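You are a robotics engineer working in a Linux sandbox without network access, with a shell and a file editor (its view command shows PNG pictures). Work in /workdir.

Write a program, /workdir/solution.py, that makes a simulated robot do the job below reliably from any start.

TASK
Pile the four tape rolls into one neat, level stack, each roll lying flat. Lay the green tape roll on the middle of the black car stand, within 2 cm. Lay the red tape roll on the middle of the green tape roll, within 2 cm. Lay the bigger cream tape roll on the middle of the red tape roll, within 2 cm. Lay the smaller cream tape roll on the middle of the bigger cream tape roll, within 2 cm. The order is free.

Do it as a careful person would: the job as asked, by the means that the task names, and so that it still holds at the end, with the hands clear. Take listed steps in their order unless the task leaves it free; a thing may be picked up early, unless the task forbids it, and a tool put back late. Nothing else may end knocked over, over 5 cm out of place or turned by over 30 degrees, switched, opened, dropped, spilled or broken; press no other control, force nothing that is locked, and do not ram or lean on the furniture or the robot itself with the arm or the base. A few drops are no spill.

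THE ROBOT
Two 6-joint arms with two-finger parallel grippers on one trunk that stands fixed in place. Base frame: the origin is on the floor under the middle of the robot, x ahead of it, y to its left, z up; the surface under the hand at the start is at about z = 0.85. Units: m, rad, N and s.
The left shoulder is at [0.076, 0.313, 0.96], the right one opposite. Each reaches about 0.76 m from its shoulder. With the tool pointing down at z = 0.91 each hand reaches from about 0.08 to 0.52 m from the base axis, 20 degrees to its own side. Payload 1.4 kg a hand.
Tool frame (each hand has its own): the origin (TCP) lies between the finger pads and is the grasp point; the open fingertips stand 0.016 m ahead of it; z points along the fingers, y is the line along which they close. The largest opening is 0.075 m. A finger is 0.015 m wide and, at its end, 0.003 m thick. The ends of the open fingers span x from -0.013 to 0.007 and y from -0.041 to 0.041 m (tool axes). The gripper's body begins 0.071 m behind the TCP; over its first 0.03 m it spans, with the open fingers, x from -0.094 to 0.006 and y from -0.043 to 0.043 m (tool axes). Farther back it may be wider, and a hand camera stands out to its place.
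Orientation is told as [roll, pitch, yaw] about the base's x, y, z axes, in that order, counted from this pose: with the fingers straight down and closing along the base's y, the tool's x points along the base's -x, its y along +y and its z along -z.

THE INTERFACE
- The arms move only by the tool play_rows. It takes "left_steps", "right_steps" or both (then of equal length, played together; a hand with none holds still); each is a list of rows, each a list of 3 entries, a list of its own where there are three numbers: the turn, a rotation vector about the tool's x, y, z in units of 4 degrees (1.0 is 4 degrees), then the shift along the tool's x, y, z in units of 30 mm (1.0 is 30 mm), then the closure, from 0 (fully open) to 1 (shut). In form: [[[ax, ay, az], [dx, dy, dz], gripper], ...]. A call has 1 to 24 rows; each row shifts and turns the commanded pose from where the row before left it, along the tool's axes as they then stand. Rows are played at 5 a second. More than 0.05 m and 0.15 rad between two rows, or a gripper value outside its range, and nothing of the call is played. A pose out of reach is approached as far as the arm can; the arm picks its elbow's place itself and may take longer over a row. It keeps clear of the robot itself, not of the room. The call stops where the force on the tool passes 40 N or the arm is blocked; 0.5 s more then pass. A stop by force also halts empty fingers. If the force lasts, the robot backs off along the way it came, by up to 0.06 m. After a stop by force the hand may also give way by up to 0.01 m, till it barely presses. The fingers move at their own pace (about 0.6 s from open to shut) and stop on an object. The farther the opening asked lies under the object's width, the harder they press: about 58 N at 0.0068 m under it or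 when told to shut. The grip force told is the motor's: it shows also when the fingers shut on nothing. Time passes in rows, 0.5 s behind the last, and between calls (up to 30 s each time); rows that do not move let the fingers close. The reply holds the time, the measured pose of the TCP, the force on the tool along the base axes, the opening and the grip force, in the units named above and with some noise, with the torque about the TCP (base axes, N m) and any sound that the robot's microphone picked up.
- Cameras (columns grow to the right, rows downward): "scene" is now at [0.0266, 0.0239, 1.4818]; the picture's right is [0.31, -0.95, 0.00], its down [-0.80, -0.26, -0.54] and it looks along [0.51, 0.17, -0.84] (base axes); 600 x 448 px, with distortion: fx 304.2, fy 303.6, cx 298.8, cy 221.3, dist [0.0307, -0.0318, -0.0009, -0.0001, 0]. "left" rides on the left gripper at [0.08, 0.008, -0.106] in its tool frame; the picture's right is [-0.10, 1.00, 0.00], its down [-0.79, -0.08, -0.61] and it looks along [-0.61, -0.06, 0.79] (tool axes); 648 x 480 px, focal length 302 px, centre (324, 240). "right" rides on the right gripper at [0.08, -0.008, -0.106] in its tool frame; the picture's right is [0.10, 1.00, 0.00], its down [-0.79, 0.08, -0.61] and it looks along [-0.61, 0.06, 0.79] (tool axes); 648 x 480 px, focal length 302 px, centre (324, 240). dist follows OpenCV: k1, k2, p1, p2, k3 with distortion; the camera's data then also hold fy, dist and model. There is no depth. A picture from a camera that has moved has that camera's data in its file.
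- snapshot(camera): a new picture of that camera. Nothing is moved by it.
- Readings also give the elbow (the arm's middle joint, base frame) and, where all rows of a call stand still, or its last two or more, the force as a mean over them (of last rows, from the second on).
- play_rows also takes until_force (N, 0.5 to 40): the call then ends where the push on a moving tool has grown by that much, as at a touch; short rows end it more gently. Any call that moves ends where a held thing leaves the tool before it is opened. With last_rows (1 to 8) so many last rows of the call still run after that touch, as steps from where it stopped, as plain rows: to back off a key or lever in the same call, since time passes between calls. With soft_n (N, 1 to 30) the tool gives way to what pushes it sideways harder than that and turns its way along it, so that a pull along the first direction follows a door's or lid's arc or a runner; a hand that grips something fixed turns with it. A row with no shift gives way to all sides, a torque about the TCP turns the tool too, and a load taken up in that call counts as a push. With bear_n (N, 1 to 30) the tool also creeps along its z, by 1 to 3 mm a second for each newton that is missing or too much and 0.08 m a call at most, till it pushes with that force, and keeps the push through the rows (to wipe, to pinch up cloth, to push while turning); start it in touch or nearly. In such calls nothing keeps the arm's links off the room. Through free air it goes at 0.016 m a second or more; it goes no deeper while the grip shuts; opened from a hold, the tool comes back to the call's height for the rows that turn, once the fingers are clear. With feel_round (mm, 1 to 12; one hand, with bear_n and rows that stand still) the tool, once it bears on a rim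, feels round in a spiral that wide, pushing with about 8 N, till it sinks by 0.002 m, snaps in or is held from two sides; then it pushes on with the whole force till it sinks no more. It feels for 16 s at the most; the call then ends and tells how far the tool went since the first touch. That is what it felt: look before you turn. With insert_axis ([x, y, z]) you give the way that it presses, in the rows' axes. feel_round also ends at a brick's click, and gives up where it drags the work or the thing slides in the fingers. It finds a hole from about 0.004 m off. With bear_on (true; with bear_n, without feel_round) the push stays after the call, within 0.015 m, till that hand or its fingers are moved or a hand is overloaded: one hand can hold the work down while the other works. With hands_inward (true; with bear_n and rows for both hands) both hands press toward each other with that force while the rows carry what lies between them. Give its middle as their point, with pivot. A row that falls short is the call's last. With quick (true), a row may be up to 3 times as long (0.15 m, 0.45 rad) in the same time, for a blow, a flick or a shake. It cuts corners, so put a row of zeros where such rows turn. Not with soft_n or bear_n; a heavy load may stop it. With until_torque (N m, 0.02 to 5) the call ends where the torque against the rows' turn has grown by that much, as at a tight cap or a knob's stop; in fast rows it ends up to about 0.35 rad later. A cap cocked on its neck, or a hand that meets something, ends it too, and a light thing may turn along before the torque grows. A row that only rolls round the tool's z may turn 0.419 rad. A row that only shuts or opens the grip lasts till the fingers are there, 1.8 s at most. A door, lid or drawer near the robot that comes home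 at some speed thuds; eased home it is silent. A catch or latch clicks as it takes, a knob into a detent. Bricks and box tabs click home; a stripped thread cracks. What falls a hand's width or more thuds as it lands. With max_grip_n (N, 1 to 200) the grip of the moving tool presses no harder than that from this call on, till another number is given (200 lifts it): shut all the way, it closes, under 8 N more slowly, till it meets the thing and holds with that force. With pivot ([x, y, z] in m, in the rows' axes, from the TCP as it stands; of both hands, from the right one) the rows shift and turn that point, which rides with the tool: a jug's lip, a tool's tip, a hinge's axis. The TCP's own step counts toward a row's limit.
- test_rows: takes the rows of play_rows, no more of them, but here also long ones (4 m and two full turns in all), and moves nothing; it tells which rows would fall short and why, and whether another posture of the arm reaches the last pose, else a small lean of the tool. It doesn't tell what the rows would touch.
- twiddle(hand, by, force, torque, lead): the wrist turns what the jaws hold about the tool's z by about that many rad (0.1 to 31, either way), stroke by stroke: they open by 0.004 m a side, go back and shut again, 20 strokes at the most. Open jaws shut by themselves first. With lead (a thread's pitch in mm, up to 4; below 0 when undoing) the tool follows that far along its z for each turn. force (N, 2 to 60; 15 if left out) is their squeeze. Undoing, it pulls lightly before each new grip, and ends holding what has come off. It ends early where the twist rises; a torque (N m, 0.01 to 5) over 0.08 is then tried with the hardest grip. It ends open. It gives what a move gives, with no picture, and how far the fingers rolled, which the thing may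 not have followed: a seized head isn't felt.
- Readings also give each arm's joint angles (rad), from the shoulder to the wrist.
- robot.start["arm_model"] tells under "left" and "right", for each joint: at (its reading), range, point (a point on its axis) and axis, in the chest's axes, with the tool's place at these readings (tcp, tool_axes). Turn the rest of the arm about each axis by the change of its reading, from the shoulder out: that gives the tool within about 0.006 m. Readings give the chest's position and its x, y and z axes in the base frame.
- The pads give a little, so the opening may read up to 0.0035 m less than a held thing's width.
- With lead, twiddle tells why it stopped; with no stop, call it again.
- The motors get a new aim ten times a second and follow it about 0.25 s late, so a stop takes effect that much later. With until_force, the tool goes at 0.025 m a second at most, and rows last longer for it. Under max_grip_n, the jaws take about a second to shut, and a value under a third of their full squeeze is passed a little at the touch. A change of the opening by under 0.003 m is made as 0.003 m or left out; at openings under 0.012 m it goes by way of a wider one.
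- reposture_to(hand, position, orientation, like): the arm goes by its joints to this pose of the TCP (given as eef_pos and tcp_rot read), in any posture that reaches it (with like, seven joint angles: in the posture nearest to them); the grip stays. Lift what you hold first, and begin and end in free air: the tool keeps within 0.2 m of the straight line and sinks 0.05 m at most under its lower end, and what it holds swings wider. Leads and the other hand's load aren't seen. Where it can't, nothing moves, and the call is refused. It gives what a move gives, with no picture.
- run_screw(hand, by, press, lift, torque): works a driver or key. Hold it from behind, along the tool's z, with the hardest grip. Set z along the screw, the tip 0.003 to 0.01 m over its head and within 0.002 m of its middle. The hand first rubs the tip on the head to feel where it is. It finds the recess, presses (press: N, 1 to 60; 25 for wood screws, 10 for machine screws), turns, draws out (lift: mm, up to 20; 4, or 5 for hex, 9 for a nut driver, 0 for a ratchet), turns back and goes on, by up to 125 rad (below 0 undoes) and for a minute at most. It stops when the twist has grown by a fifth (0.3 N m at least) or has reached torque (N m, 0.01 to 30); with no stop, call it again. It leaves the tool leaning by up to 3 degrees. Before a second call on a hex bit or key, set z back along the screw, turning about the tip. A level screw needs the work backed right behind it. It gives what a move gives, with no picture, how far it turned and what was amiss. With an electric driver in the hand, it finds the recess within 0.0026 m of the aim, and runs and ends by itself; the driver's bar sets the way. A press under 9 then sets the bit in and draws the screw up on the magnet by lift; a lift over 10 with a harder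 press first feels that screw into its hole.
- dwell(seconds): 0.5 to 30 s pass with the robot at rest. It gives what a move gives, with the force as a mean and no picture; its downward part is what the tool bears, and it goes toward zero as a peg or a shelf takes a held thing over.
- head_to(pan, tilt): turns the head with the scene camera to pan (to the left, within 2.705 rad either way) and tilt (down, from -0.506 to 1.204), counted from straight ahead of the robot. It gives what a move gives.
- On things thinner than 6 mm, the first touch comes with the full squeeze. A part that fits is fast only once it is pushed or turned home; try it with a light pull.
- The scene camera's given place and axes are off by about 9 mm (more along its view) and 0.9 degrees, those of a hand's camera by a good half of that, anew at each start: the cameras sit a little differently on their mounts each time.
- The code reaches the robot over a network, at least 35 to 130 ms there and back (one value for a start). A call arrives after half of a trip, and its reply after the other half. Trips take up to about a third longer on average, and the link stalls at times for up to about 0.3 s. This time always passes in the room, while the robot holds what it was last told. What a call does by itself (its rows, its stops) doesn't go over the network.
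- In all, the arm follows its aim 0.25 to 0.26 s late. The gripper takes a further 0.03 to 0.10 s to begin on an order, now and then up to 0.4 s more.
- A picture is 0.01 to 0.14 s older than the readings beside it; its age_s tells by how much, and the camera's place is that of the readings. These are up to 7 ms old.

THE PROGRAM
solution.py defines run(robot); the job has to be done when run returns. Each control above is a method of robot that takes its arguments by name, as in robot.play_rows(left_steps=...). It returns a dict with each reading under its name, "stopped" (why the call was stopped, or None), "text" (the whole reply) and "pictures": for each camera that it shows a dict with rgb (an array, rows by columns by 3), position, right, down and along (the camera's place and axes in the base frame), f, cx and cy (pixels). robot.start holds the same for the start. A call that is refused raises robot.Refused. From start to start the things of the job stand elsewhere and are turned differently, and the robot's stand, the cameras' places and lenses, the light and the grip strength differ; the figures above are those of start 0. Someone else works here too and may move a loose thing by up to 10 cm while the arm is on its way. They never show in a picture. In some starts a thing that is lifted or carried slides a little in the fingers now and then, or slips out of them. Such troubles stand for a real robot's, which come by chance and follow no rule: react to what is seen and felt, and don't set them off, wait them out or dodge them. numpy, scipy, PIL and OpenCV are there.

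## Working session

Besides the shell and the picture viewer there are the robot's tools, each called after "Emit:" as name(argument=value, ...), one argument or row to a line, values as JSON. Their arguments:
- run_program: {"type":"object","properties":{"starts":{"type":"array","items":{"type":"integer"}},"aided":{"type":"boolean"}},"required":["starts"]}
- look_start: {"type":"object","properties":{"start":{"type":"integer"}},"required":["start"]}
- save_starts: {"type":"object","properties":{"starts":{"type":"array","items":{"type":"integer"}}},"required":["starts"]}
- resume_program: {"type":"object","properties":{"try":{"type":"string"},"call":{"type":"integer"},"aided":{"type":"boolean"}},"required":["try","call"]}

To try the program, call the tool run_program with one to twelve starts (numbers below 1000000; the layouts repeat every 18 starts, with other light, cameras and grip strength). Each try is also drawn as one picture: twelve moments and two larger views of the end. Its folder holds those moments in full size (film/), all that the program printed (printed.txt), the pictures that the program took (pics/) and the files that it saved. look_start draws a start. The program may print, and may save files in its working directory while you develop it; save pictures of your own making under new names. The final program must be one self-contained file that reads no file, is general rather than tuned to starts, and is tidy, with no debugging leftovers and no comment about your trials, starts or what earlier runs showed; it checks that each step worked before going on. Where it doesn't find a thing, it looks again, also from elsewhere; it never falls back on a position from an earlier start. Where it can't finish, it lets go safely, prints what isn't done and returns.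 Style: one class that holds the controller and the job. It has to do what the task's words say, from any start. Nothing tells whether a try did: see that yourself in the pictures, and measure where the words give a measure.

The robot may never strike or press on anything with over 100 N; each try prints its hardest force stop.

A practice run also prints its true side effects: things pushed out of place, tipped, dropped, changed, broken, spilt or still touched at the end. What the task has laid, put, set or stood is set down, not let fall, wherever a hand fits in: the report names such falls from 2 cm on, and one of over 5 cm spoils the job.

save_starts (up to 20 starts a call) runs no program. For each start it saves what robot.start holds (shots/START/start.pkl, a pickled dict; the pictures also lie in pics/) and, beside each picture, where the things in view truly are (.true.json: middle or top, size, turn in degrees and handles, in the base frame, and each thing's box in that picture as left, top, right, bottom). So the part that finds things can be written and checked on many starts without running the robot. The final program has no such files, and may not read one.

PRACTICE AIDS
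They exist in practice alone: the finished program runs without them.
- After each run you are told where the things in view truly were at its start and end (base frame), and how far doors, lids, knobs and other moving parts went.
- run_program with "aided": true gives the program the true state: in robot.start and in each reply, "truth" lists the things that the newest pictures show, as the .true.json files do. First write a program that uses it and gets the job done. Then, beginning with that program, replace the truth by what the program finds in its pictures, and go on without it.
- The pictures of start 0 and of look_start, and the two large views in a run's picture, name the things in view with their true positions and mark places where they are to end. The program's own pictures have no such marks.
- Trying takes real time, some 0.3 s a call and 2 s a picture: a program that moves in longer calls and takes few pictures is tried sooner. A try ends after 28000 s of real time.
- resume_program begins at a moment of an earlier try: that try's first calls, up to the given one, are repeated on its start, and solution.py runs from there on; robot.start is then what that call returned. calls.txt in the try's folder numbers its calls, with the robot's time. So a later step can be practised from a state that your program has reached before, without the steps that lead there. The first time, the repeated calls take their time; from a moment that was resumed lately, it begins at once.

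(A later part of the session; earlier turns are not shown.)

```bash
cd /workdir && cat src/b_motion.py
```

```text
class TapeStacker:
    """Controller and job. A step that fails raises RuntimeError; the job then looks anew.

    A thing is a dict: name, at (a roll's middle, the middle of the stand's top) and pose.
    """

    def __init__(self, robot):
        self.robot = robot
        self.state = robot.start
        self.hands = {side: self.new_hand(side) for side in SIDES}
        self.things = {}
        self.stack = []  # each laid roll's middle, counted from the middle of the stand's top
        self.held = None
        self.scene_shifts = []
        self.lost = set()  # things that a hand didn't find where they were last seen
        self.fallen = set()  # rolls that may have come to stand on their rim
        self.false_leads = []  # names and places where a hand found nothing
        self.failed_ways = []  # places and headings of grasps that came to nothing
        self.bare_spots = np.zeros((0, 3))
        self.tries = dict.fromkeys(ORDER, 0)
        for side in SIDES:
            self.make_view(self.state["pictures"][side], side)

    def new_hand(self, side):
        position, axes = self.read_pose(side)
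        picture = self.state["pictures"][side]
        return dict(aim=(position, axes), closure=0.0, lean=np.eye(3), mount_shifts=[],
                    camera_axes=axes.T @ camera_axes(picture),
                    camera_place=axes.T @ (picture["position"] - position))

    # ------------------------------------------------------------------ moving

    def read_pose(self, side):
        axes = Rotation.from_euler("xyz", self.state[side + "_tcp_rot"]).as_matrix() @ TOOL_DOWN
        return np.array(self.state[side + "_eef_pos"], float), axes

    def pose(self, side):
        """The tool's pose, with its axes corrected by what its camera has shown."""
        position, axes = self.read_pose(side)
        return position, axes @ self.hands[side]["lean"]

    def gap(self, side):
        return self.state[side + "_finger_gap"]

    def play(self, side, aims):
        """Send the arm through a list of aims, one row each."""
        hand, rows = self.hands[side], []
        for (position, axes), (following, following_axes) in zip([hand["aim"]] + aims, aims):
            rows.append([(turn_vector(axes.T @ following_axes) / ROW_TURN).tolist(),
                         (axes.T @ (following - position) / ROW_SHIFT).tolist(), hand["closure"]])
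        for first in range(0, len(rows), MAX_ROWS):
            part = slice(first, first + MAX_ROWS)
            self.state = self.robot.play_rows(max_grip_n=GRIP_FORCE, **{side + "_steps": rows[part]})
            hand["aim"], stopped = aims[part][-1], self.state["stopped"]
            if stopped:
                hand["aim"] = self.read_pose(side)
                still = [[0.0] * 3, [0.0] * 3, hand["closure"]]
                self.state = self.robot.play_rows(**{side + "_steps": [still] * 8})
            self.check_hold()
            if stopped:
                raise RuntimeError(f"the {side} arm stopped ({stopped})")
            if "out of reach" in self.state["text"]:
                self.reset_aim(side)
                return

    def reset_aim(self, side):
        """A row that falls short leaves the arm's aim unknown, so give it a new one close by."""
        hand = self.hands[side]
        hand["aim"] = self.read_pose(side)
        position, axes = self.within_reach(side, hand["aim"][0] + 0.005 * UP, self.pose(side)[1], 0.012)
        axes = axes @ hand["lean"].T
        self.state = self.robot.reposture_to(
            hand=side, position=position.tolist(), like=list(self.state[side + "_joint angles"]),
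            orientation=Rotation.from_matrix(axes @ TOOL_DOWN).as_euler("xyz").tolist())
        hand["aim"] = position, axes

    def check_hold(self):
        if self.held and self.gap(self.held["side"]) < 0.4 * ROLLS[self.held["name"]]["height"]:
            name, self.held = self.held["name"], None
            self.things.pop(name, None)
            self.fallen.add(name)
            raise RuntimeError(f"the {name} slipped out of the fingers")

    def move(self, side, *poses, step=0.04):
        """Straight legs through true poses, each eased in and out.

        A nearly straight arm strays from its readings when it bends fast, so it goes slowly there.
        """
        hand, aims = self.hands[side], []
        position, axes = hand["aim"]
        times = np.linspace(0, 1, 101)
        shares = (times * times * (3 - 2 * times))[:, None]
        for goal, goal_axes in poses:
            goal, goal_axes = self.within_reach(side, goal, goal_axes, LEAST_REACH)
            goal_axes = goal_axes @ hand["lean"].T
            shift, twist = goal - position, turn_vector(axes.T @ goal_axes)
            reach = self.posture(side, position + shares * shift, axes @ turn(shares * twist) @ hand["lean"])[0]
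            stretching = np.abs(np.diff(np.maximum(reach, 0.0015) ** -0.5)) / STRETCH_PER_ROW
            moving = 1.5 * max(np.linalg.norm(shift) / step, np.linalg.norm(twist) / 0.13) * np.diff(times)
            rows = np.r_[0.0, np.cumsum(np.maximum(stretching, moving) + 1e-6)]
            for share in np.interp(np.linspace(0, rows[-1], int(rows[-1]) + 2)[1:], rows, shares[:, 0]):
                aims.append((position + share * shift, axes @ turn(share * twist)))
            position, axes = goal, goal_axes
        self.play(side, aims + aims[-1:])

    def nudge(self, side, position, axes, tolerance=0.0015, rounds=3):
        """A short, exact move: the aim of each joint that has to turn leads by its slack."""
        hand = self.hands[side]
        for _ in range(rounds):
            now, now_axes = self.read_pose(side)
            rates = self.joint_rates(side)
            wanted, lead = (np.linalg.solve(rates, np.r_[p - now, turn_vector(a @ now_axes.T)])
                            for p, a in ((position, axes @ hand["lean"].T), hand["aim"]))
            way = np.sign(wanted) * (np.abs(wanted) > 0.2 * JOINT_SLACK)
            extra = rates @ (way * np.clip(way * lead, JOINT_SLACK, 3 * JOINT_SLACK))
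            self.move(side, (position + extra[:3], turn(extra[3:]) @ axes), step=0.008)
            if np.linalg.norm(self.read_pose(side)[0] - position) < tolerance:
                return

    def joint_rates(self, side):
        """How the tool shifts and turns with each of the six joints, one column a joint."""
        position, axes = self.read_pose(side)
        shoulder, elbow, wrist = self.posture(side, *self.pose(side))[2]
        base, centre = ARM_AXIS * [1, SIDES[side], 1], position + axes @ WRIST_POINT
        normal = unit(np.cross(UP, shoulder - base))
        joints = ((base, UP), (shoulder, normal), (elbow, normal), (wrist, normal),
                  (centre, unit(np.cross(normal, centre - wrist))), (centre, axes[:, 2]))
        return np.array([np.r_[np.cross(axis, position - point), axis] for point, axis in joints]).T

    def set_gap(self, side, gap):
        hand = self.hands[side]
        hand["closure"] = float(np.clip(1 - gap / MAX_GAP, 0.0, 1.0))
        self.play(side, [hand["aim"]] * 4)

    def travel(self, side, goal):
        """Go to a pose, by a raised way where the straight one passes too near to something."""
        start, ways = self.pose(side), []
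        things = [thing for name, thing in self.things.items()
                  if not (self.held and name == self.held["name"])]
        for rise in (None, 0.0, 0.03, 0.06, 0.09, 0.12):
            way = [start, goal]
            if rise is not None:
                level = max(start[0][2], goal[0][2]) + rise
                way[1:1] = [self.within_reach(side, np.r_[p[:2], level], axes, 0.01) for p, axes in way]
            shares = np.linspace(0, 1, 20)[:, None]
            positions = np.vstack([a[0] + shares * (b[0] - a[0]) for a, b in zip(way, way[1:])])
            axes = np.vstack([a[1] @ turn(shares * turn_vector(a[1].T @ b[1])) for a, b in zip(way, way[1:])])
            room = self.clearance(side, positions, axes, things, self.gap(side), self.held)
            ways.append((room.min(), way))
            if room.min() >= min(0.035, room[0] - 0.002, room[-1] - 0.002):
                ways = ways[-1:]
                break
        self.move(side, *max(ways, key=lambda entry: entry[0])[1][1:], step=0.03 if self.held else 0.045)

    def withdraw(self, side, height):
        """Up and clear of whatever is under the fingers."""
        position, axes = self.pose(side)
        self.move(side, self.hover(side, position, axes, min(height, 0.025)),
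                  self.hover(side, position, axes, height), step=0.02)

    def park(self, side):
        """Take a hand out of the scene camera's way."""
        goal = (PARK_LOADED if self.held and self.held["side"] == side else PARK) * [1, SIDES[side], 1]
        position = self.pose(side)[0]
        if np.linalg.norm(position - goal) < 0.03:
            return
        low = self.top_near(position) + 0.06 - position[2]
        if low > 0.005:
            self.withdraw(side, low)
        self.travel(side, (goal, tool_axes(self.bearing(side, goal), np.radians(15))))

    def top_near(self, position):
        """The height of what stands around a place."""
        return max([BENCH_Z + 0.02] + [top_of(thing) for name, thing in self.things.items()
                                       if apart(thing["at"], position) < 0.1
                                       and not (self.held and name == self.held["name"])])

    # ------------------------------------------------------------------ reach and room

    @staticmethod
    def bearing(side, position):
        offset = position - ARM_AXIS * [1, SIDES[side], 1]
        return np.arctan2(offset[..., 1], offset[..., 0])

    def posture(self, side, position, axes):
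        """Spare reach (m), spare joint travel (rad), and the shoulder, elbow and wrist."""
        base, axes = ARM_AXIS * [1, SIDES[side], 1], axes @ self.hands[side]["lean"].T
        centre = position + axes @ WRIST_POINT
        outward = unit((centre - base) * [1, 1, 0])
        normal, pointing = np.cross(UP, outward), axes[..., 2]
        link = unit(pointing - normal * (pointing * normal).sum(-1, keepdims=True))
        shoulder, wrist = base + SHOULDER_OUT * outward, centre - WRIST_LINK * link
        out, up = ((wrist - shoulder) * outward).sum(-1), (wrist - shoulder)[..., 2]
        span = np.hypot(out, up)
        cosine = (span ** 2 - UPPER_ARM ** 2 - FOREARM ** 2) / (2 * UPPER_ARM * FOREARM)
        bend = np.arccos(np.clip(cosine, -1, 1))
        lift = np.arctan2(out, up) - np.arctan2(FOREARM * np.sin(bend), UPPER_ARM + FOREARM * np.cos(bend))
        elbow = shoulder + UPPER_ARM * (outward * np.sin(lift)[..., None] + UP * np.cos(lift)[..., None])
        pitch = np.pi - np.arctan2((link * outward).sum(-1), -link[..., 2]) - lift - bend - FOREARM_BEND
        roll = np.arccos(np.clip((axes[..., 0] * np.cross(normal, link)).sum(-1), -1, 1))
        travel = np.min([WRIST_PITCH_LIMIT - np.abs(pitch), WRIST_ROLL_LIMIT - roll,
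                         ELBOW_LIMIT - bend - FOREARM_BEND], axis=0)
        return UPPER_ARM + FOREARM - span, travel, (shoulder, elbow, wrist)

    def within_reach(self, side, position, axes, margin):
        """The pose, drawn toward the shoulder and leant outward till the arm has this much spare reach.

        The spare joint travel that it keeps grows with the margin.
        """
        least_travel = LEAST_TRAVEL + (margin - LEAST_REACH) / HAND_LENGTH
        for _ in range(60):
            reach, travel, _ = self.posture(side, position, axes)
            bearing = self.bearing(side, position)
            if reach < margin:
                inward = -np.array([np.cos(bearing), np.sin(bearing), 0.0])
                position = position + inward * (margin - reach + 2e-4)
            elif travel < least_travel:
                axes = turn(0.015 * np.array([np.sin(bearing), -np.cos(bearing), 0.0])) @ axes
            else:
                break
        return position, axes

    def hover(self, side, position, axes, height):
        """A pose above another one. The higher it is, the more spare reach it keeps."""
        margin = min(LEAST_REACH + 0.1 * max(height, 0.0), 0.012)
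        return self.within_reach(side, position + height * UP, axes, margin)

    def lookout(self, side, position, axes):
        """A pose above and short of a goal, from which the hand's camera sees all round it."""
        position = position + HOVER * UP - SET_BACK * unit(axes[:, 2] * [1, 1, 0])
        return self.within_reach(side, position, axes, 0.018)

    def clearance(self, side, position, axes, things, gap=None, held=None):
        """Least distance of hand, arm and line of sight from the things; with a gap, of the fingers too."""
        balls = [HAND_BALLS, SIGHT_BALLS]
        if gap is not None:
            balls += [[[0.0, sign * (gap / 2 + 0.002), 0.009, 0.008],
                       [-0.008, sign * (gap / 2 + 0.006), -0.022, 0.015]] for sign in (-1, 1)]
        if held:
            roll, angles = ROLLS[held["name"]], np.arange(8) * np.pi / 4
            rim = np.c_[np.cos(angles), np.sin(angles), 0 * angles] @ held["pose"].T
            size = roll["height"] / 2
            balls.append(np.c_[held["at"] + rim * (roll["radius"] - 0.7 * size), np.full(8, size)])
        balls = np.vstack(balls)
        shoulder, elbow, wrist = self.posture(side, position, axes)[2]
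        links = [a + t * (b - a) for a, b in ((shoulder, elbow), (elbow, wrist)) for t in (0.4, 0.6, 0.8, 1)]
        centres = np.concatenate([position[..., None, :] + balls[:, :3] @ np.swapaxes(axes, -1, -2),
                                  np.stack(links, -2)], -2)
        radii = np.r_[balls[:, 3], np.full(len(links), 0.038)]
        room = centres[..., 0, 2] - radii[0] - BENCH_Z + 0.007
        for thing in things:
            offset = centres[..., :2] - thing["at"][:2]
            if thing["name"] == STAND:
                beyond = np.abs(offset @ thing["pose"][:2, :2]) - STAND_PLATES[1][:2]
                level = np.linalg.norm(np.maximum(beyond, 0.0), axis=-1)
            else:
                level = np.maximum(np.linalg.norm(offset, axis=-1) - ROLLS[thing["name"]]["radius"], 0.0)
            above = np.maximum(centres[..., 2] - top_of(thing), 0.0)
            room = np.minimum(room, (np.hypot(level, above) - radii).min(-1))
        return room

    # ------------------------------------------------------------------ planning

    @staticmethod
    def opening(name):
        return min(MAX_GAP, 2 * ROLLS[name]["radius"] + 0.026)

    @staticmethod
    def grip_point(name, middle, axes):
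        """Where the TCP is when the pads hold a roll, with their tips above its lower face."""
        height = ROLLS[name]["height"]
        position = middle - axes @ PAD_POINT
        position[..., 2] = middle[..., 2] - height / 2 + 0.001 + 0.19 * height - (axes @ FINGER_TIP)[..., 2]
        return position

    def pose_costs(self, side, name, middles, tilts=TILTS, axis=UP):
        """For each middle and tilt: the cost of handling the roll there, and the best heading.

        A roll on its rim is best met along its axis, where its face shows.
        """
        middles = middles[:, None, None]
        headings = self.bearing(side, middles) + SWINGS + 0 * tilts[:, None]
        axes = tool_axes(headings, tilts[:, None])
        position = self.grip_point(name, middles, axes)
        reach, travel, _ = self.posture(side, position, axes)
        others = [thing for other, thing in self.things.items() if other != name]
        beside = [thing for thing in others if top_of(thing) > middles[..., 2].min()]
        drawn_back = position + 0.025 * (UP - unit(axes[..., 2] * [1, 1, 0]))
        room = np.min([self.clearance(side, position, axes, others),
                       self.clearance(side, drawn_back, axes, others),
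                       self.clearance(side, position, axes, beside, self.opening(name)) + 0.005], axis=0)
        lacking = np.maximum([0.006 - reach, 0.008 - room, -0.1 * travel], 0.0).sum(0)
        cost = (np.abs(SWINGS) + 5 * ramp(-reach, -0.035, 0.0) ** 2 + 2 * ramp(-travel, -0.15, 0.0)
                + 4 * ramp(-room, -0.035, 0.0) ** 2 + 6 * (axes[..., 1] @ axis) ** 2 + 1500 * lacking)
        for place, heading in self.failed_ways:
            near = np.linalg.norm((middles - place)[..., :2], axis=-1) < 0.025
            cost += 3 * near * ramp(np.cos(headings - heading), 0.8, 1.0)
        best = cost.argmin(-1)[..., None]
        return np.take_along_axis(cost, best, -1)[..., 0], np.take_along_axis(headings, best, -1)[..., 0]

    def seat(self, name, support):
        """The middle of a roll that lies centred on a support."""
        return np.r_[support["at"][:2], top_of(support) + ROLLS[name]["height"] / 2]

    def free_spots(self, name):
        """Bare places on the bench where a roll can be put down to be taken anew."""
        spots = self.bare_spots + UP * ROLLS[name]["height"] / 2
        for other, thing in self.things.items():
            if other != name:
                size = 0.08 if other == STAND else ROLLS[other]["radius"]
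                far = np.linalg.norm((spots - thing["at"])[:, :2], axis=1)
                spots = spots[far > size + ROLLS[name]["radius"] + 0.03]
        return spots

    def onward_costs(self, name, spots):
        """The cost of taking a roll from each spot straight to the stack."""
        goal = self.seat(name, self.support_of(name))[None]
        return np.min([self.pose_costs(side, name, spots)[0] + self.pose_costs(side, name, goal)[0]
                       + self.tilt_costs(TILTS) for side in SIDES], axis=(0, 2))

    @staticmethod
    def tilt_costs(tilts):
        return 2.0 * (tilts / TILTS[-1]) ** 3

    def plan_pick(self, name, sides):
        """The hand and its axes for a grasp, with an eye to where the roll has to go."""
        middle = self.things[name]["at"][None].copy()
        if middle[0, 2] < BENCH_Z + STAND_HEIGHT - 0.01:
            middle[0, 2] = BENCH_Z + ROLLS[name]["height"] / 2
        goal = self.seat(name, self.support_of(name))[None]
        spots = self.free_spots(name)
        onward = self.onward_costs(name, spots)[:, None] + 4.0 if len(spots) else None
        plans = []
        for side in sides:
            cost, headings = self.pose_costs(side, name, middle, axis=self.things[name]["pose"][:, 2])
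            after = self.pose_costs(side, name, goal)[0][0]
            if len(spots):
                after = np.minimum(after, (self.pose_costs(side, name, spots)[0] + onward).min(0))
            total = cost[0] + after + self.tilt_costs(TILTS)
            best = total.argmin()
            plans.append((total[best], side, tool_axes(headings[0, best], TILTS[best])))
        return min(plans, key=lambda plan: plan[0])[1:]

    def plan_place(self, side, name, aside):
        """Where the held roll goes (None for the stack, or a spot) and the tool's heading there."""
        tilt = np.array([np.arctan2(-self.held["pose"][0, 2], -self.held["pose"][2, 2])])
        cost, headings = self.pose_costs(side, name, self.seat(name, self.support_of(name))[None], tilt)
        spots = self.free_spots(name)
        if (aside or cost[0, 0] > 6.0) and len(spots):
            spot_costs, spot_headings = self.pose_costs(side, name, spots, tilt)
            total = spot_costs[:, 0] + self.onward_costs(name, spots) + 4.0
            if aside or total.min() < cost[0, 0]:
                return spots[total.argmin()], spot_headings[total.argmin(), 0]
        return None, headings[0, 0]

    def support_of(self, name):
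        return self.things[([STAND] + ORDER)[ORDER.index(name)]]
```

```bash
cd /workdir && cat src/c_vision.py; cat dev/debug.py; cat dev/replay.py; cat dev/mont.py
```

```text
    # ------------------------------------------------------------------ pictures

    def make_view(self, picture, side=None):
        """A picture with its camera and the colour maps that the searches use."""
        image = cv2.GaussianBlur(picture["rgb"].astype(np.float32), (0, 0), 0.7)
        pixels = image[::4, ::4].reshape(-1, 3)
        ranked = pixels[np.argsort(pixels.sum(1))]
        white = ranked[int(0.7 * len(ranked)):int(0.9 * len(ranked))].mean(0)
        image = image / np.maximum(white, 1.0)
        red, green, blue = np.moveaxis(image + 0.03, -1, 0)
        view = dict(
            side=side, image=image, light=image.mean(-1),
            green=ramp(1 - np.maximum(red, blue) / green, 0.08, 0.25),
            red=ramp(1 - np.maximum(green, blue) / red, 0.35, 0.55),
            cream=ramp(1 - 2 * blue / (red + green), 0.0, 0.07),
            position=np.array(picture["position"], float),
            axes=camera_axes(picture),
            focal=np.array([picture["f"], picture.get("fy", picture["f"])]),
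            centre=np.array([picture["cx"], picture["cy"]]), dist=picture.get("dist"),
            covered=np.zeros(image.shape[:2], np.float32))
        if side:
            hand = self.hands[side]
            view["read_tool"] = view["axes"] @ hand["camera_axes"].T
            view["tcp"] = view["position"] - view["read_tool"] @ hand["camera_place"]
            view["gap"] = self.gap(side)
            self.seat_camera(view)
            self.measure_mount(view)
            self.mask_gripper(view)
        return view

    def seat_camera(self, view):
        """Place a hand's camera by what is known of its mount and of the wrist's error."""
        hand = self.hands[view["side"]]
        shift = np.median(hand["mount_shifts"], axis=0) if hand["mount_shifts"] else 0.0
        view["tool"] = view["read_tool"] @ hand["lean"]
        view["position"] = view["tcp"] + view["tool"] @ (hand["camera_place"] + shift)
        view["axes"] = view["tool"] @ hand["camera_axes"]

    @staticmethod
    def project(view, points):
        local = (points - view["position"]) @ view["axes"]
        xy = local[..., :2] / np.maximum(local[..., 2:], 1e-3)
        if view["dist"] is not None:
            k1, k2, p1, p2, k3 = view["dist"]
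            x, y = xy[..., 0], xy[..., 1]
            r2 = np.minimum(x * x + y * y, 2.0)
            radial = 1 + r2 * (k1 + r2 * (k2 + r2 * k3))
            xy = np.stack([x * radial + 2 * p1 * x * y + p2 * (r2 + 2 * x * x),
                           y * radial + 2 * p2 * x * y + p1 * (r2 + 2 * y * y)], -1)
        return xy * view["focal"] + view["centre"]

    @staticmethod
    def sample(image, pixels, outside=None):
        """Values of an image at pixels given in an array of shape (rows, columns, 2)."""
        border = cv2.BORDER_REPLICATE if outside is None else cv2.BORDER_CONSTANT
        pixels = np.clip(pixels, -1e4, 1e4).astype(np.float32)
        return cv2.remap(image, pixels, None, cv2.INTER_LINEAR, borderMode=border,
                         borderValue=outside or 0.0)

    def on_hand(self, view, points):
        return self.project(view, view["tcp"] + points @ view["tool"].T)

    def measure_mount(self, view):
        """Find from the fingertips in the picture how the camera sits on its mount."""
        if view["gap"] < 0.04 or self.held:
            return
        hand = self.hands[view["side"]]
        tips = (FINGER_TIP + [0, view["gap"] / 2, 0]) * [[1, -1, 1], [1, 1, 1]]
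        seen = [self.find_fingertip(view, pixel) for pixel in self.on_hand(view, tips)]
        if any(pixel is None for pixel in seen):
            return
        rays = unit(np.c_[(np.array(seen) - view["centre"]) / view["focal"], [1, 1]]
                    @ hand["camera_axes"].T)
        across = np.vstack([np.eye(3) - np.outer(ray, ray) for ray in rays])
        wanted = np.r_[across[:3] @ tips[0], across[3:] @ tips[1]]
        place = np.linalg.lstsq(across, wanted, rcond=None)[0]
        shift = place - hand["camera_place"]
        if np.linalg.norm(across @ place - wanted) < 0.0015 and np.linalg.norm(shift) < 0.03:
            hand["mount_shifts"].append(shift)
            self.seat_camera(view)

    @staticmethod
    def find_fingertip(view, pixel):
        """The top of the dark wedge near a pixel, or None where its background is dark."""
        zoom, half = 4, 50
        left, top = np.round(pixel).astype(int) - half
        patch = view["light"][max(top, 0):top + 2 * half, max(left, 0):left + 2 * half]
        if patch.shape != (2 * half, 2 * half):
            return None
        patch = cv2.resize(patch, None, fx=zoom, fy=zoom, interpolation=cv2.INTER_LINEAR)
        dark, bright = np.percentile(patch[-40:], 5), np.median(patch[:40])
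        if dark > 0.6 * bright:
            return None
        labels = cv2.connectedComponents((patch < (dark + bright) / 2).astype(np.uint8))[1]
        lowest = labels[-1][labels[-1] > 0]
        if not len(lowest):
            return None
        wedge = labels == np.bincount(lowest).argmax()
        widths = wedge.sum(1) / zoom
        row = int(np.argmax(widths >= 2))
        if not 2 * zoom < row < len(wedge) - 14 * zoom:
            return None
        if widths[row + 3 * zoom] > 11 or not 7 < widths[row + 12 * zoom] < 21:
            return None
        column = np.nonzero(wedge[row + zoom])[0].mean()
        return np.array([left + (column + 0.5) / zoom - 0.5, top + row / zoom - 0.5])

    def mask_gripper(self, view):
        view["fingers"] = np.zeros_like(view["covered"])
        for sign in (-1, 1):
            hull = (FINGER_HULL + [0, view["gap"] / 2, 0]) * [1, sign, 1]
            self.paint(view["fingers"], self.on_hand(view, hull), 4)
        rail = self.on_hand(view, RAIL_EDGE)
        self.paint(view["covered"], np.vstack([rail, rail + [0, 300]]), 4)

    @staticmethod
    def paint(mask, pixels, margin):
        hull = cv2.convexHull(np.round(np.clip(pixels, -1e4, 1e4)).astype(np.int32))
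        cv2.fillConvexPoly(mask, hull, 1.0)
        cv2.polylines(mask, [hull], True, 1.0, 2 * margin)

    def behind(self, view, things):
        """The same view with everything masked that these rolls cover."""
        view = dict(view, covered=view["covered"].copy())
        for thing in things:
            self.paint(view["covered"], self.project(view, self.outline(view, thing)[0]),
                       3 if view["side"] else 1)
        return view

    def visible(self, view, points, pixels):
        hidden = self.sample(view["covered"], pixels, 1.0) > 0.5
        if view["side"]:
            beside = np.abs((points - view["tcp"]) @ view["tool"][:, 1]) > view["gap"] / 2 + 0.003
            hidden |= beside & (self.sample(view["fingers"], pixels) > 0.5)
        return ~hidden

    # ------------------------------------------------------------------ coarse search

    def probe(self, view, key, points):
        """Map values at points of shape (guesses, samples, 3); NaN where they are hidden."""
        pixels = self.project(view, points)
        return np.where(self.visible(view, points, pixels), self.sample(view[key], pixels), np.nan)

    @staticmethod
    def average(values, otherwise):
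        """Mean of each row's visible values; rows with few of them lean toward a default."""
        count = np.isfinite(values).sum(1)
        missing = np.maximum(0.35 * values.shape[1] - count, 0.0)
        return (np.nansum(values, 1) + missing * otherwise) / (count + missing)

    @staticmethod
    def rings(view, middles, pose):
        """Gives a function for points on circles about a roll's axis, laid out toward the camera."""
        eye = (view["position"] - middles) @ pose
        toward, axis = unit(eye * [1, 1, 0]) @ pose.T, np.sign(eye[:, 2:]) * pose[:, 2]
        across = np.cross(axis, toward)

        def ring(size, height, angles):
            return (middles + height * axis)[:, None] + size * (
                toward[:, None] * np.cos(angles)[:, None] + across[:, None] * np.sin(angles)[:, None])

        return ring

    def roll_scores(self, view, name, middles, pose, on_bench):
        """How well a roll with its middle at each of these places explains the picture (0 to 1)."""
        roll, ring = ROLLS[name], self.rings(view, middles, pose)
        radius, core, top = roll["radius"], roll["core"], roll["height"] / 2
        full, near = np.linspace(0, 2 * np.pi, 12, endpoint=False), np.linspace(-1.2, 1.2, 7)
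        face = ring((radius + core) / 2, top, full)
        wall = np.hstack([ring(radius, 0.5 * top, near), ring(radius, -0.5 * top, near)])
        outside = np.hstack([ring(radius + 0.006, -top, near), ring(radius + 0.006, top, near + np.pi),
                             ring(radius + 0.006, 0.0, np.array([-1.5, 1.5]))])
        clear = 1.0
        if on_bench:
            for points in (outside, ring(radius + 0.03, -top, 1.5 * near)):
                bench = ramp(self.probe(view, "light", points), 0.4, 0.65)
                clear = clear * ramp(self.average(bench, 1.0), 0.3, 0.7)
        disc = np.hstack([ring(0.65 * core, top, full), ring(0.0, top, full[:3])])
        bare = np.hstack([ring(0.7 * core, top, full), outside])
        tint = (self.average(self.probe(view, roll["tint"], np.hstack([face, wall])), 0.0)
                - self.average(self.probe(view, roll["tint"], bare), 0.3))
        if roll["tint"] != "cream":
            return clear * tint
        body = np.hstack([face, disc, wall])
        tinted = self.average(self.probe(view, "green", body) + self.probe(view, "red", body), 0.0)
        plain = 1 - ramp(tinted, 0.0, 0.05 if on_bench else 0.25)
        if pose[2, 2] < 0.5:  # on its rim, a cream roll's face is shaded and the bench shows through its core
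            return clear * plain * tint
        face_light, disc_light = self.probe(view, "light", face), self.probe(view, "light", disc)
        bright, dark = self.average(face_light, 0.0), self.average(disc_light, 1.0)
        uneven = (self.average(np.abs(face_light - bright[:, None]), 0.2)
                  + self.average(np.abs(disc_light - dark[:, None]), 0.2))
        contrast = (bright - dark - uneven) / np.maximum(bright, 0.6)
        yellow = self.average(self.probe(view, "cream", wall), 0.5)
        lit = ramp(self.average(self.probe(view, "light", wall), 0.6), 0.25, 0.45)
        return clear * plain * contrast / 0.6 * lit * (0.6 + 0.4 * yellow)

    def stand_scores(self, view, middles, pose, on_bench):
        """How well the stand, with its top's middle at each of these places, fits (0 to 1)."""
        inside, outside = [], []
        for plate, facing in zip(STAND_PLATES, (-1, 1)):
            rim, normals = self.plate_rim(plate, 4)
            normals = normals @ pose.T
            rim = middles[:, None] + rim @ pose.T + UP * (plate[4] - STAND_HEIGHT)
            free = facing * ((view["position"] - rim) * normals).sum(-1) > 0
            shown = True
            if self.stack:
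                offset = (rim - middles[:, None]) * [1, 1, 0]
                away = unit((middles - view["position"]) * [1, 1, 0])[:, None]
                shown = (offset * away).sum(-1) < 0.7 * np.linalg.norm(offset, axis=-1)
            inside.append(np.where(shown, self.probe(view, "light", rim - 0.006 * normals), np.nan))
            outside.append(np.where(shown & free, self.probe(view, "light", rim + 0.009 * normals), np.nan))
        inside, outside = np.hstack(inside), np.hstack(outside)
        bench = self.average(np.where(outside > 0.6, outside, np.nan), 0.8)[:, None]
        turned = 0.0 if on_bench else abs(pose[:, 0] @ self.things[STAND]["pose"][:, 1])
        return (self.average(ramp(outside / bench, 0.55, 0.8), 0.3)
                - self.average(ramp(inside / bench, 0.6, 0.85), 1.0) - 0.15 * turned)

    def search(self, view, name, places, poses, on_bench):
        """Up to four likely, distinct places for a thing, as things with a score."""
        scores = np.zeros((len(poses), len(places)))
        for row, pose in zip(scores, poses):
            for part in np.array_split(np.arange(len(places)), len(places) // 10000 + 1):
                part = part[self.promising(view, name, places[part], pose)]
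                if len(part) and name == STAND:
                    row[part] = self.stand_scores(view, places[part], pose, on_bench)
                elif len(part):
                    row[part] = self.roll_scores(view, name, places[part], pose, on_bench)
        turns, scores, found = scores.argmax(0), scores.max(0), []
        while len(found) < 4 and scores.max() > self.least_score(view, name):
            best = scores.argmax()
            found.append(dict(name=name, at=places[best], pose=poses[turns[best]], score=scores[best]))
            scores[np.linalg.norm(places - places[best], axis=1) < 0.02] = 0.0
        return found

    @staticmethod
    def least_score(view, name):
        """The small roll's core is only a few blurred pixels in the scene camera."""
        return 0.4 if name == STAND else 0.18 if name == ORDER[-1] and not view["side"] else 0.3

    def promising(self, view, name, places, pose):
        """A quick test that rules out most places: some of the thing's colour has to be there."""
        ring, cross = self.rings(view, places, pose), np.arange(4) * np.pi / 2
        if name == STAND:
            light = self.probe(view, "light", ring(0.034, 0.0, cross))
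            return ((light > 0.75).sum(1) < 3) & (light < 0.75).any(1)
        roll = ROLLS[name]
        if roll["tint"] == "cream":
            core = ring(0.4 * roll["core"], roll["height"] / 2, cross)
            return (self.probe(view, "light", core) < 0.82).any(1)
        return (self.probe(view, roll["tint"], ring(0.026, roll["height"] / 2, cross)) > 0.4).any(1)

    # ------------------------------------------------------------------ edge fit

    @staticmethod
    def plate_rim(plate, count):
        """Points along a rounded plate's rim and their outward normals, in its own axes."""
        length, width, corner = plate[:3]
        points, normals = [], []
        for quarter in range(4):
            out, along = turn(UP * quarter * np.pi / 2).T[:2]
            depth, half = (length, width) if quarter % 2 == 0 else (width, length)
            points += [out * depth + along * (half - corner) * t for t in np.linspace(-1, 1, count)]
            normals += [out] * count + [unit(out + along)]
            points.append(out * (depth - corner) + along * (half - corner) + normals[-1] * corner)
        return np.array(points), np.array(normals)

    def outline(self, view, thing):
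        """A thing's edges as this camera sees them.

        Gives points, the edge's direction at each, a direction out of the shape, and a sign:
        1 where the picture must get brighter outward, -1 darker, 0 where it may do either.
        """
        eye = (view["position"] - thing["at"]) @ thing["pose"]
        parts = self.stand_edges(eye) if thing["name"] == STAND else self.roll_edges(thing["name"], eye)
        points, outward = (np.vstack([part[i] for part in parts]) for i in (0, 1))
        along = np.vstack([np.broadcast_to(part[2], part[0].shape) for part in parts])
        signs = np.concatenate([np.full(len(part[0]), part[3]) for part in parts])
        shape = thing["pose"].T @ thing.get("squash", np.eye(3))
        return thing["at"] + points @ shape, along @ shape, outward @ shape, signs

    @staticmethod
    def roll_edges(name, eye):
        roll = ROLLS[name]
        radius, top = roll["radius"], UP * roll["height"] / 2 * (1 if eye[2] >= 0 else -1)
        bearing = np.arctan2(eye[1], eye[0])
        grazing = np.arccos(min(1.0, radius / max(np.hypot(eye[0], eye[1]), 1e-6)))
        angles = (np.arange(48) - 23.5) * np.pi / 24
        out = np.c_[np.cos(bearing + angles), np.sin(bearing + angles), 0 * angles]
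        along, near = np.cross(UP, out), np.abs(angles) < grazing
        face_seen = abs(eye[2]) - abs(top[2]) > 0.05 * np.linalg.norm(eye)
        rim = near | face_seen
        parts = [(out[rim] * radius + top, out[rim], along[rim], 0),
                 (out[near] * radius - top, out[near], along[near], 0)]
        for angle in (bearing - grazing, bearing + grazing) if grazing > 0.3 else ():
            flank = np.tile([np.cos(angle), np.sin(angle), 0.0], (7, 1))
            parts.append((flank * radius + np.linspace(-0.7, 0.7, 7)[:, None] * top, flank, UP, 0))
        if face_seen and roll["hole"]:
            parts += [(out * roll["core"] + top, out, along, -1), (out * roll["hole"] + top, out, along, 1)]
        elif face_seen:
            parts.append((out * roll["core"] + top, out, along, 1))
        return parts

    def stand_edges(self, eye):
        parts = []
        for plate, other in zip(STAND_PLATES, STAND_PLATES[::-1]):
            rim, normals = self.plate_rim(plate, 14)
            facing = ((eye - rim) * normals).sum(1) > 0
            rim = rim + UP * (np.where(facing, plate[3], plate[4])[:, None] - STAND_HEIGHT)
            # An edge that is seen against the other plate, or hidden by it, doesn't show.
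            shows = np.ones(len(rim), bool)
            for level in other[3:]:
                share = (level - STAND_HEIGHT - eye[2]) / (rim[:, 2:] - eye[2])
                shows &= (np.abs(eye + share * (rim - eye))[:, :2] > np.add(other[:2], 0.003)).any(1)
            parts.append((rim[shows], normals[shows], np.cross(UP, normals[shows]), 1))
        return parts

    def find_edges(self, view, pixels, normals, signs, reach):
        """Offset (px) and strength of the likeliest edge along each normal."""
        steps = np.arange(-reach - 1.0, reach + 1.01, 0.5)
        colours = self.sample(view["image"], pixels[:, None] + steps[:, None] * normals[:, None])
        change = colours[:, 2:] - colours[:, :-2]
        brighter = change.mean(-1)
        strength = np.sqrt(brighter ** 2 + 3 * ((change - brighter[..., None]) ** 2).mean(-1))
        strength *= brighter * signs[:, None] >= 0
        before, here, after = strength[:, :-2], strength[:, 1:-1], strength[:, 2:]
        steps = steps[2:-2]
        peaks = np.where((here >= before) & (here > after), here, 0.0)
        chosen = np.arange(len(pixels)), np.argmax(np.sqrt(peaks) * np.exp(-(steps / reach) ** 2), 1)
        bend = np.minimum(before - 2 * here + after, -1e-9)[chosen]
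        return steps[chosen[1]] + np.clip(0.25 * (before - after)[chosen] / bend, -0.5, 0.5), peaks[chosen]

    def fit(self, view, start, spread, tilt_spread, reaches=REACHES):
        """Fit a thing's pose to the picture's edges, held near its start by the two spreads.

        The result's support is the share of its visible edges that the picture confirms.
        """
        thing = dict(start, support=0.0, shown=0.0)
        yaw_spread = 0.3 if thing["name"] == STAND or on_rim(thing) else 1e-3
        stiffness = 1 / np.r_[np.broadcast_to(spread, 3), tilt_spread, tilt_spread, yaw_spread] ** 2
        for reach in reaches:
            points, along, outward, signs = self.outline(view, thing)
            if not len(points):
                break
            pixels = self.project(view, points)
            normals = unit(self.project(view, points + 1e-4 * along) - pixels)[:, ::-1] * [1, -1]

            def motion(direction):
                return ((self.project(view, points + 1e-4 * direction) - pixels) * normals).sum(1) / 1e-4

            normals *= np.where(motion(outward) < 0, -1, 1)[:, None]
            shown = self.visible(view, points[None], pixels[None])[0]
            tube = signs < 0
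            offsets, strengths = self.find_edges(view, pixels, normals, np.maximum(signs, 0), reach)
            if tube.any():
                inner = self.find_edges(self.tinted(view, thing), pixels[tube], normals[tube],
                                        -signs[tube], reach)
                offsets[tube], strengths[tube] = inner
            weights = shown * ramp(strengths, 0.008, 0.05) / (1 + (offsets / (0.25 * reach)) ** 2)
            slopes = np.array([motion(axis) for axis in np.eye(3)]
                              + [motion(np.cross(axis, points - thing["at"])) for axis in np.eye(3)]).T
            strayed = np.r_[thing["at"] - start["at"], turn_vector(thing["pose"] @ start["pose"].T)]
            step = np.linalg.solve(slopes.T @ (slopes * weights[:, None]) + np.diag(stiffness),
                                   slopes.T @ (weights * offsets) - stiffness * strayed)
            confirmed = shown & (np.abs(offsets) < 1.0) & (strengths > 0.015)
            thing.update(at=thing["at"] + step[:3], pose=squared_up(turn(step[3:]) @ thing["pose"]),
                         support=confirmed.sum() / max(shown.sum(), 20), shown=shown.mean())
        return thing

    @staticmethod
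    def tinted(view, thing):
        """The view with the roll's tint in place of its colours."""
        return dict(image=cv2.merge([0.3 * view[ROLLS[thing["name"]]["tint"]]] * 3))



# ---------------- development only
import pickle, time, builtins, traceback
_out=open('out.txt','w')
def print(*a):
    builtins.print(*a,file=_out,flush=True)
np.set_printoptions(precision=4,suppress=True,linewidth=170)
class Spy:
    def __init__(s,r): s.r=r; s.start=r.start; s.Refused=r.Refused; s.n=0; s.truth=r.start.get('truth')
    def __getattr__(s,k):
        def f(**kw):
            o=getattr(s.r,k)(**kw); s.n+=1
            if o.get('truth'): s.truth=o['truth']
            for l in o['text'].split('\n'):
                if not l.startswith(('left_','right_','time','chest','head pan','taken','left joints','right joints')): print('   !!',s.n,l[:230])
            if o.get('stopped'): print('   !! stopped',o['stopped'])
            return o
        return f
mm=lambda v:np.round(np.asarray(v)*1e3,1)
class Debug(TapeStacker):
    log=[];k=0
    def look(s,c):
        v=super().look(c); s.k+=1; v['k']=s.k; v['drawn']=np.clip(v['image'][...,::-1]*190,0,255).astype(np.uint8).copy()
        tr=[(t['name'][:1],*t['centre']) for t in (s.robot.truth or []) if 'tape' in t['name'] or 'stand' in t['name']]
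        print(f" #{s.k} call {s.robot.n} t={s.state['time']:.0f} {c}", (f"tcp {v['tcp']} F {s.state[c+'_force']} gap {v['gap']}" if c!='scene' else tr))
        s.log.append(dict(k=s.k,cam=c,state={k:x for k,x in s.state.items() if k not in('pictures','truth')},hands=pickle.loads(pickle.dumps(s.hands)),held=pickle.loads(pickle.dumps(s.held)),things=pickle.loads(pickle.dumps(s.things)),stack=list(s.stack),shifts=list(s.scene_shifts),truth=s.robot.truth))
        s.draw(v,None); return v
    def draw(s,v,t,col=(255,0,255)):
        if t:
            P=s.outline(v,t)[0];u=s.project(v,P);ok=s.visible(v,P[None],u[None])[0]
            for x in u[ok]: cv2.circle(v['drawn'],tuple(np.round(x).astype(int).tolist()),0,col)
        cv2.putText(v['drawn'],str(v['k']),(5,25),0,0.8,(0,255,255),2)
        cv2.imwrite('v%03d.jpg'%v['k'],v['drawn'])
    def sight(s,v,name,reach=None,**kw):
        k=s.things[name]['at']; t=super().sight(v,name,reach,**kw); s.draw(v,t)
        h=s.hands[v['side']]
        print(f"    {name}: {t['at']} d {mm(t['at']-k)} sl {np.degrees(slant(t)):.0f} sup {t['support']:.2f} shown {t['shown']:.2f} sc {t.get('score',0):.2f} lean {np.degrees(turn_vector(h['lean'])).round(1)}", ('mount %s'%mm(h['mount_shifts'][-1]) if reach and h['mount_shifts'] else ''))
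        return t
    def sight_held(s,v):
        t=super().sight_held(v); s.draw(v,t,(255,255,0))
        print(f"    held {t['at']} in tool {mm(s.held['at'])} n {s.held['pose'][:,2].round(3)} tilt {np.degrees(np.arccos(t['pose'][2,2])):.1f} sup {t['support']:.2f}")
        return t
    def read_scene(s,v):
        seen=super().read_scene(v)
        for n in seen: s.draw(v,s.things[n])
        print('    scene',len(s.stack),' | '.join(f"{n[:5]} {s.things[n]['at'].round(3)} {s.things[n].get('score',0):.2f}/{s.things[n].get('support',0):.2f}" for n in [STAND]+ORDER if n in seen))
        return seen
    def plan_pick(s,name,sides):
        r=super().plan_pick(name,sides); print('  plan',name,r[0],'tilt %.0f'%np.degrees(np.arccos(-r[1][2,2])),'swing %.0f'%np.degrees(np.arctan2(r[1][1,2],r[1][0,2])-s.bearing(r[0],s.things[name]['at']))); return r
    def plan_place(s,side,name,aside):
        r=super().plan_place(side,name,aside); print('  place',r); return r
    def nudge(s,side,position,axes,**kw):
        n=s.robot.n; super().nudge(side,position,axes,**kw); e=s.read_pose(side)[0]-position
        print(f"    nudge {s.robot.n-n} err {mm(e)} spare {s.posture(side,*s.pose(side))[0]*1e3:.0f} F {s.state[side+'_force']}")
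    def drag_nearer(s,side,name):
        print('  !! drag',side,name); super().drag_nearer(side,name)
    def tip_over(s,side,name,axes):
        print('  !! topple',side,name,s.things[name]['pose'][:,2].round(2)); super().tip_over(side,name,axes)
    plays=[]
    def play(s,side,aims):
        a0=s.hands[side]['aim'];r0=s.read_pose(side);q0=s.state[side+'_joint angles']
        try: super().play(side,aims)
        finally: s.plays.append((side,len(aims),a0,r0,aims,s.read_pose(side),s.state[side+'_force'],q0,s.state[side+'_joint angles'],s.robot.n,bool(s.held)))
    def set_gap(s,side,g):
        super().set_gap(side,g); print('  gap',g,'->',s.gap(side),s.state[side+'_grasp_force'])
MAX_ROUNDS=9
def run(robot):
    d=Debug(Spy(robot))
    try: d.do_job()
    except Exception: print(traceback.format_exc()); raise
    finally: pickle.dump(d.log,open('log.pkl','wb')); pickle.dump(d.plays,open('plays.pkl','wb'))
import sys,pickle,json,time,types,glob,copy
exec(open('dev/core.py').read())
np.set_printoptions(precision=4,suppress=True,linewidth=170)
mm=lambda v:np.round(np.asarray(v)*1e3,1)
def pic(f):
    p=json.load(open(f[:-4]+'.json')); p=dict(p.get('camera',p)) if isinstance(p.get('camera'),dict) else p
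    p['rgb']=cv2.imread(f)[...,::-1].copy(); return p
_c={}
def load(run):
    if run not in _c:
        fs=[f for f in sorted(glob.glob(f'runs/{run}/pics/*.png'),key=lambda f:int(f.split('/')[-1].split('_')[0])) if not f.split('/')[-1].startswith('000')]
        _c[run]=(pickle.load(open(f'runs/{run}/log.pkl','rb')),fs)
    return _c[run]
def at(run,k):
    L,fs=load(run); l=copy.deepcopy(L[k-1])
    t=TapeStacker.__new__(TapeStacker)
    t.state=l['state'];t.hands=l['hands'];t.held=l['held'];t.things=l['things'];t.stack=l['stack'];t.scene_shifts=l['shifts'];t.false_leads=[];t.lost=set();t.failed_ways=[];t.fallen=set();t.tries=dict.fromkeys(ORDER,0)
    v=t.make_view(pic(fs[k-1]),None if l['cam']=='scene' else l['cam'])
    if l['cam']=='scene' and t.scene_shifts: v['position']=v['position']+np.median(t.scene_shifts,axis=0)
    return t,v,l
def show(t,v,things,half=60,z=4):
    im=np.clip(v['image'][...,::-1]*190,0,255).astype(np.uint8)
    c=np.clip(t.project(v,things[0]['at']).astype(int),half,np.array(im.shape[1::-1])-half)
    im=cv2.resize(im[c[1]-half:c[1]+half,c[0]-half:c[0]+half],None,fx=z,fy=z,interpolation=cv2.INTER_CUBIC)
    for th,col in zip(things,[(255,0,255),(255,255,0),(0,255,0)]):
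        P=t.outline(v,th)[0];u=t.project(v,P);ok=t.visible(v,P[None],u[None])[0]
        for x in (u[ok]-c+half+0.5)*z-0.5: cv2.circle(im,tuple(np.round(x).astype(int).tolist()),1,col,-1)
    return im
def sheet(ims,n=3):
    while len(ims)%n and len(ims)>n: ims.append(ims[0]*0)
    cv2.imwrite('/tmp/h.png',np.vstack([np.hstack(ims[i:i+n]) for i in range(0,len(ims),n)]))
import sys,cv2,numpy as np
d=sys.argv[1];ims=[]
for a in sys.argv[2:]:
    im=cv2.imread(f'runs/{d}/v{int(a):03d}.jpg')
    if im.shape[1]==600: c=im[90:330,140:460]
    else: c=im[100:340,164:484]
    c=cv2.resize(c,None,fx=1.6,fy=1.6,interpolation=cv2.INTER_CUBIC);cv2.putText(c,a,(5,25),0,.8,(0,255,255),2);ims.append(c)
while len(ims)%3 and len(ims)>3: ims.append(ims[0]*0)
cv2.imwrite('/tmp/h.png',np.vstack([np.hstack(ims[i:i+3]) for i in range(0,len(ims),3)]))
```

Emit:
run_program(
  starts=[114,122,125],
  aided=true,
)

```text
start 114: the program ran to its end; ended at 241 s after 167 calls; force stops 0; side effects: none; picture: runs/025_start114/film.png
truly, at the start (base frame, m): insulating tape middle [0.384, 0.059, 0.859], turned -174.0 degrees; car stand middle [0.338, -0.126, 0.876], turned 144.0 degrees; insulating tape middle [0.527, 0.082, 0.859], turned 162.0 degrees; masking tape roll middle [0.622, 0.022, 0.864], turned 116.0 degrees; lining tape roll middle [0.686, -0.151, 0.856], turned 156.0 degrees; M3 by 10 screw middle [0.563, -0.285, 0.852], turned 40.0 degrees; M3 by 8 screw middle [0.576, -0.268, 0.852], turned -70.0 degrees; used cable tie middle [0.581, 0.314, 0.852], turned -70.0 degrees; spare shock absorber middle [0.604, 0.388, 0.856], turned -78.0 degrees; spare wheel middle [0.565, 0.485, 0.863], turned -50.0 degrees; spare shock absorber middle [0.663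, 0.341, 0.856], turned -23.0 degrees; front left wheel middle [0.687, -0.402, 0.88], turned to -0.0 degrees (shut 0.0, open 360.0); spare wheel middle [0.55, 0.575, 0.863], turned -90.0 degrees; spare wheel middle [0.638, 0.555, 0.863], turned -10.0 degrees; M3 by 12 screw middle [0.655, -0.051, 0.852], turned -15.0 degrees; M3 by 8 screw middle [0.636, -0.022, 0.852], turned 70.0 degrees
truly, at the end (base frame, m): insulating tape middle [0.336, -0.123, 0.911], turned 169.0 degrees; car stand middle [0.336, -0.123, 0.876], turned 144.0 degrees; insulating tape middle [0.336, -0.125, 0.93], turned 130.0 degrees; masking tape roll middle [0.337, -0.125, 0.954], turned 85.0 degrees; lining tape roll middle [0.338, -0.125, 0.974], turned 177.0 degrees; spare wheel middle [0.565, 0.485, 0.863], turned -50.0 degrees; spare wheel middle [0.55, 0.575, 0.863], turned -90.0 degrees; spare shock absorber middle [0.604, 0.388, 0.856], turned -78.0 degrees; spare wheel middle [0.645, 0.45, 0.863], turned 30.0 degrees; spare wheel middle [0.638, 0.555, 0.863], turned -10.0 degrees; spare shock absorber middle [0.663, 0.341, 0.856], turned -23.0 degrees; front left wheel middle [0.687, -0.402, 0.88], turned to -0.0 degrees (shut 0.0, open 360.0)
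truly, parts that move: front left wheel turns from 0 (shut) to 360 (open) degrees: -0 at the start, -0 to -0 on the way, -0 at the end; servo lead turns from 0 (shut) to 50 (open) degrees: 0 at the start, 0 to 0 on the way, 0 at the end; steering knuckle turns from 0 (shut) to 16 (open) degrees: 0 at the start, 0 to 0 on the way, 0 at the end; front right wheel turns from 0 (shut) to 360 (open) degrees: 0 at the start, 0 to 0 on the way, 0 at the end; pickup wheel turns from 0 (shut) to 360 (open) degrees: -0 at the start, -0 to -0 on the way, -0 at the end; pickup wheel turns from 0 (shut) to 360 (open) degrees: -0 at the start, -0 to -0 on the way, -0 at the end; pickup wheel turns from 0 (shut) to 360 (open) degrees: -0 at the start, -0 to -0 on the way, -0 at the end; pickup wheel turns from 0 (shut) to 360 (open) degrees: -0 at the start, -0 to -0 on the way, -0 at the end

start 122: the program ran to its end; ended at 332 s after 207 calls; force stops 0; side effects: none; picture: runs/025_start122/film.png
truly, at the start (base frame, m): insulating tape middle [0.476, 0.16, 0.859], turned 9.0 degrees; car stand middle [0.479, -0.048, 0.876], turned 93.0 degrees; insulating tape middle [0.59, 0.207, 0.859], turned -16.0 degrees; masking tape roll middle [0.669, 0.219, 0.864], turned 148.0 degrees; lining tape roll middle [0.709, -0.086, 0.856], turned -17.0 degrees; front left wheel middle [0.737, -0.302, 0.88], turned to -0.0 degrees (shut 0.0, open 360.0); steering knuckle middle [0.742, -0.297, 0.881], turned to 0.0 degrees (shut 0.0, open 16.0); suspension arm middle [0.764, -0.278, 0.874], turned to -0.0 degrees (shut 0.0, open 7.0); servo lead middle [0.771, -0.363, 0.861], turned to -0.0 degrees (shut 0.0, open 50.0); servo lead middle [0.785, -0.355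, 0.888], turned to 0.0 degrees (shut 0.0, open 50.0); suspension arm middle [0.805, -0.229, 0.874], turned to -0.0 degrees (shut 0.0, open 7.0); steering knuckle middle [0.818, -0.203, 0.881], turned to 0.0 degrees (shut 0.0, open 16.0); front right wheel middle [0.823, -0.198, 0.88], turned to 0.0 degrees (shut 0.0, open 360.0)
truly, at the end (base frame, m): insulating tape middle [0.481, -0.052, 0.911], turned -11.0 degrees; car stand middle [0.479, -0.048, 0.876], turned 93.0 degrees; insulating tape middle [0.483, -0.054, 0.93], turned -46.0 degrees; masking tape roll middle [0.484, -0.054, 0.954], turned 107.0 degrees; lining tape roll middle [0.483, -0.054, 0.974], turned -6.0 degrees; spare wheel middle [0.615, 0.585, 0.863], turned -50.0 degrees; spare shock absorber middle [0.654, 0.488, 0.856], turned -78.0 degrees; spare wheel middle [0.6, 0.675, 0.863], turned -90.0 degrees
truly, parts that move: front left wheel turns from 0 (shut) to 360 (open) degrees: -0 at the start, -0 to -0 on the way, -0 at the end; steering knuckle turns from 0 (shut) to 16 (open) degrees: 0 at the start, 0 to 0 on the way, 0 at the end; suspension arm turns from 0 (shut) to 7 (open) degrees: -0 at the start, -0 to -0 on the way, -0 at the end; servo lead turns from 0 (shut) to 50 (open) degrees: -0 at the start, -0 to -0 on the way, -0 at the end; servo lead turns from 0 (shut) to 50 (open) degrees: 0 at the start, 0 to 0 on the way, 0 at the end; suspension arm turns from 0 (shut) to 7 (open) degrees: -0 at the start, -0 to -0 on the way, -0 at the end; steering knuckle turns from 0 (shut) to 16 (open) degrees: 0 at the start, 0 to 0 on the way, 0 at the end; front right wheel turns from 0 (shut) to 360 (open) degrees: 0 at the start, 0 to 0 on the way, 0 at the end

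start 125: the program ran to its end; ended at 241 s after 149 calls; force stops 0; side effects: none; picture: runs/025_start125/film.png
truly, at the start (base frame, m): insulating tape middle [0.417, 0.208, 0.859], turned -127.0 degrees; car stand middle [0.434, 0.021, 0.876], turned 162.0 degrees; insulating tape middle [0.573, 0.176, 0.859], turned -96.0 degrees; masking tape roll middle [0.686, 0.15, 0.864], turned -158.0 degrees; lining tape roll middle [0.678, -0.047, 0.856], turned -128.0 degrees; front left wheel middle [0.787, -0.302, 0.88], turned to -0.0 degrees (shut 0.0, open 360.0); steering knuckle middle [0.792, -0.297, 0.881], turned to 0.0 degrees (shut 0.0, open 16.0); suspension arm middle [0.814, -0.278, 0.874], turned to -0.0 degrees (shut 0.0, open 7.0)
truly, at the end (base frame, m): insulating tape middle [0.436, 0.023, 0.911], turned -144.0 degrees; car stand middle [0.434, 0.021, 0.876], turned 162.0 degrees; insulating tape middle [0.436, 0.023, 0.93], turned -119.0 degrees; masking tape roll middle [0.436, 0.024, 0.954], turned 177.0 degrees; lining tape roll middle [0.436, 0.025, 0.974], turned -108.0 degrees
truly, parts that move: front left wheel turns from 0 (shut) to 360 (open) degrees: -0 at the start, -0 to -0 on the way, -0 at the end; steering knuckle turns from 0 (shut) to 16 (open) degrees: 0 at the start, 0 to 0 on the way, 0 at the end; suspension arm turns from 0 (shut) to 7 (open) degrees: -0 at the start, -0 to -0 on the way, -0 at the end; pickup wheel turns from 0 (shut) to 360 (open) degrees: -0 at the start, -0 to -0 on the way, -0 at the end; pickup wheel turns from 0 (shut) to 360 (open) degrees: -0 at the start, -0 to -0 on the way, -0 at the end; pickup wheel turns from 0 (shut) to 360 (open) degrees: -0 at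 the start, -0 to -0 on the way, -0 at the end; front right wheel turns from 0 (shut) to 360 (open) degrees: 0 at the start, 0 to 0 on the way, 0 at the end; pickup wheel turns from 0 (shut) to 360 (open) degrees: -0 at the start, -0 to -0 on the way, -0 at the end
```

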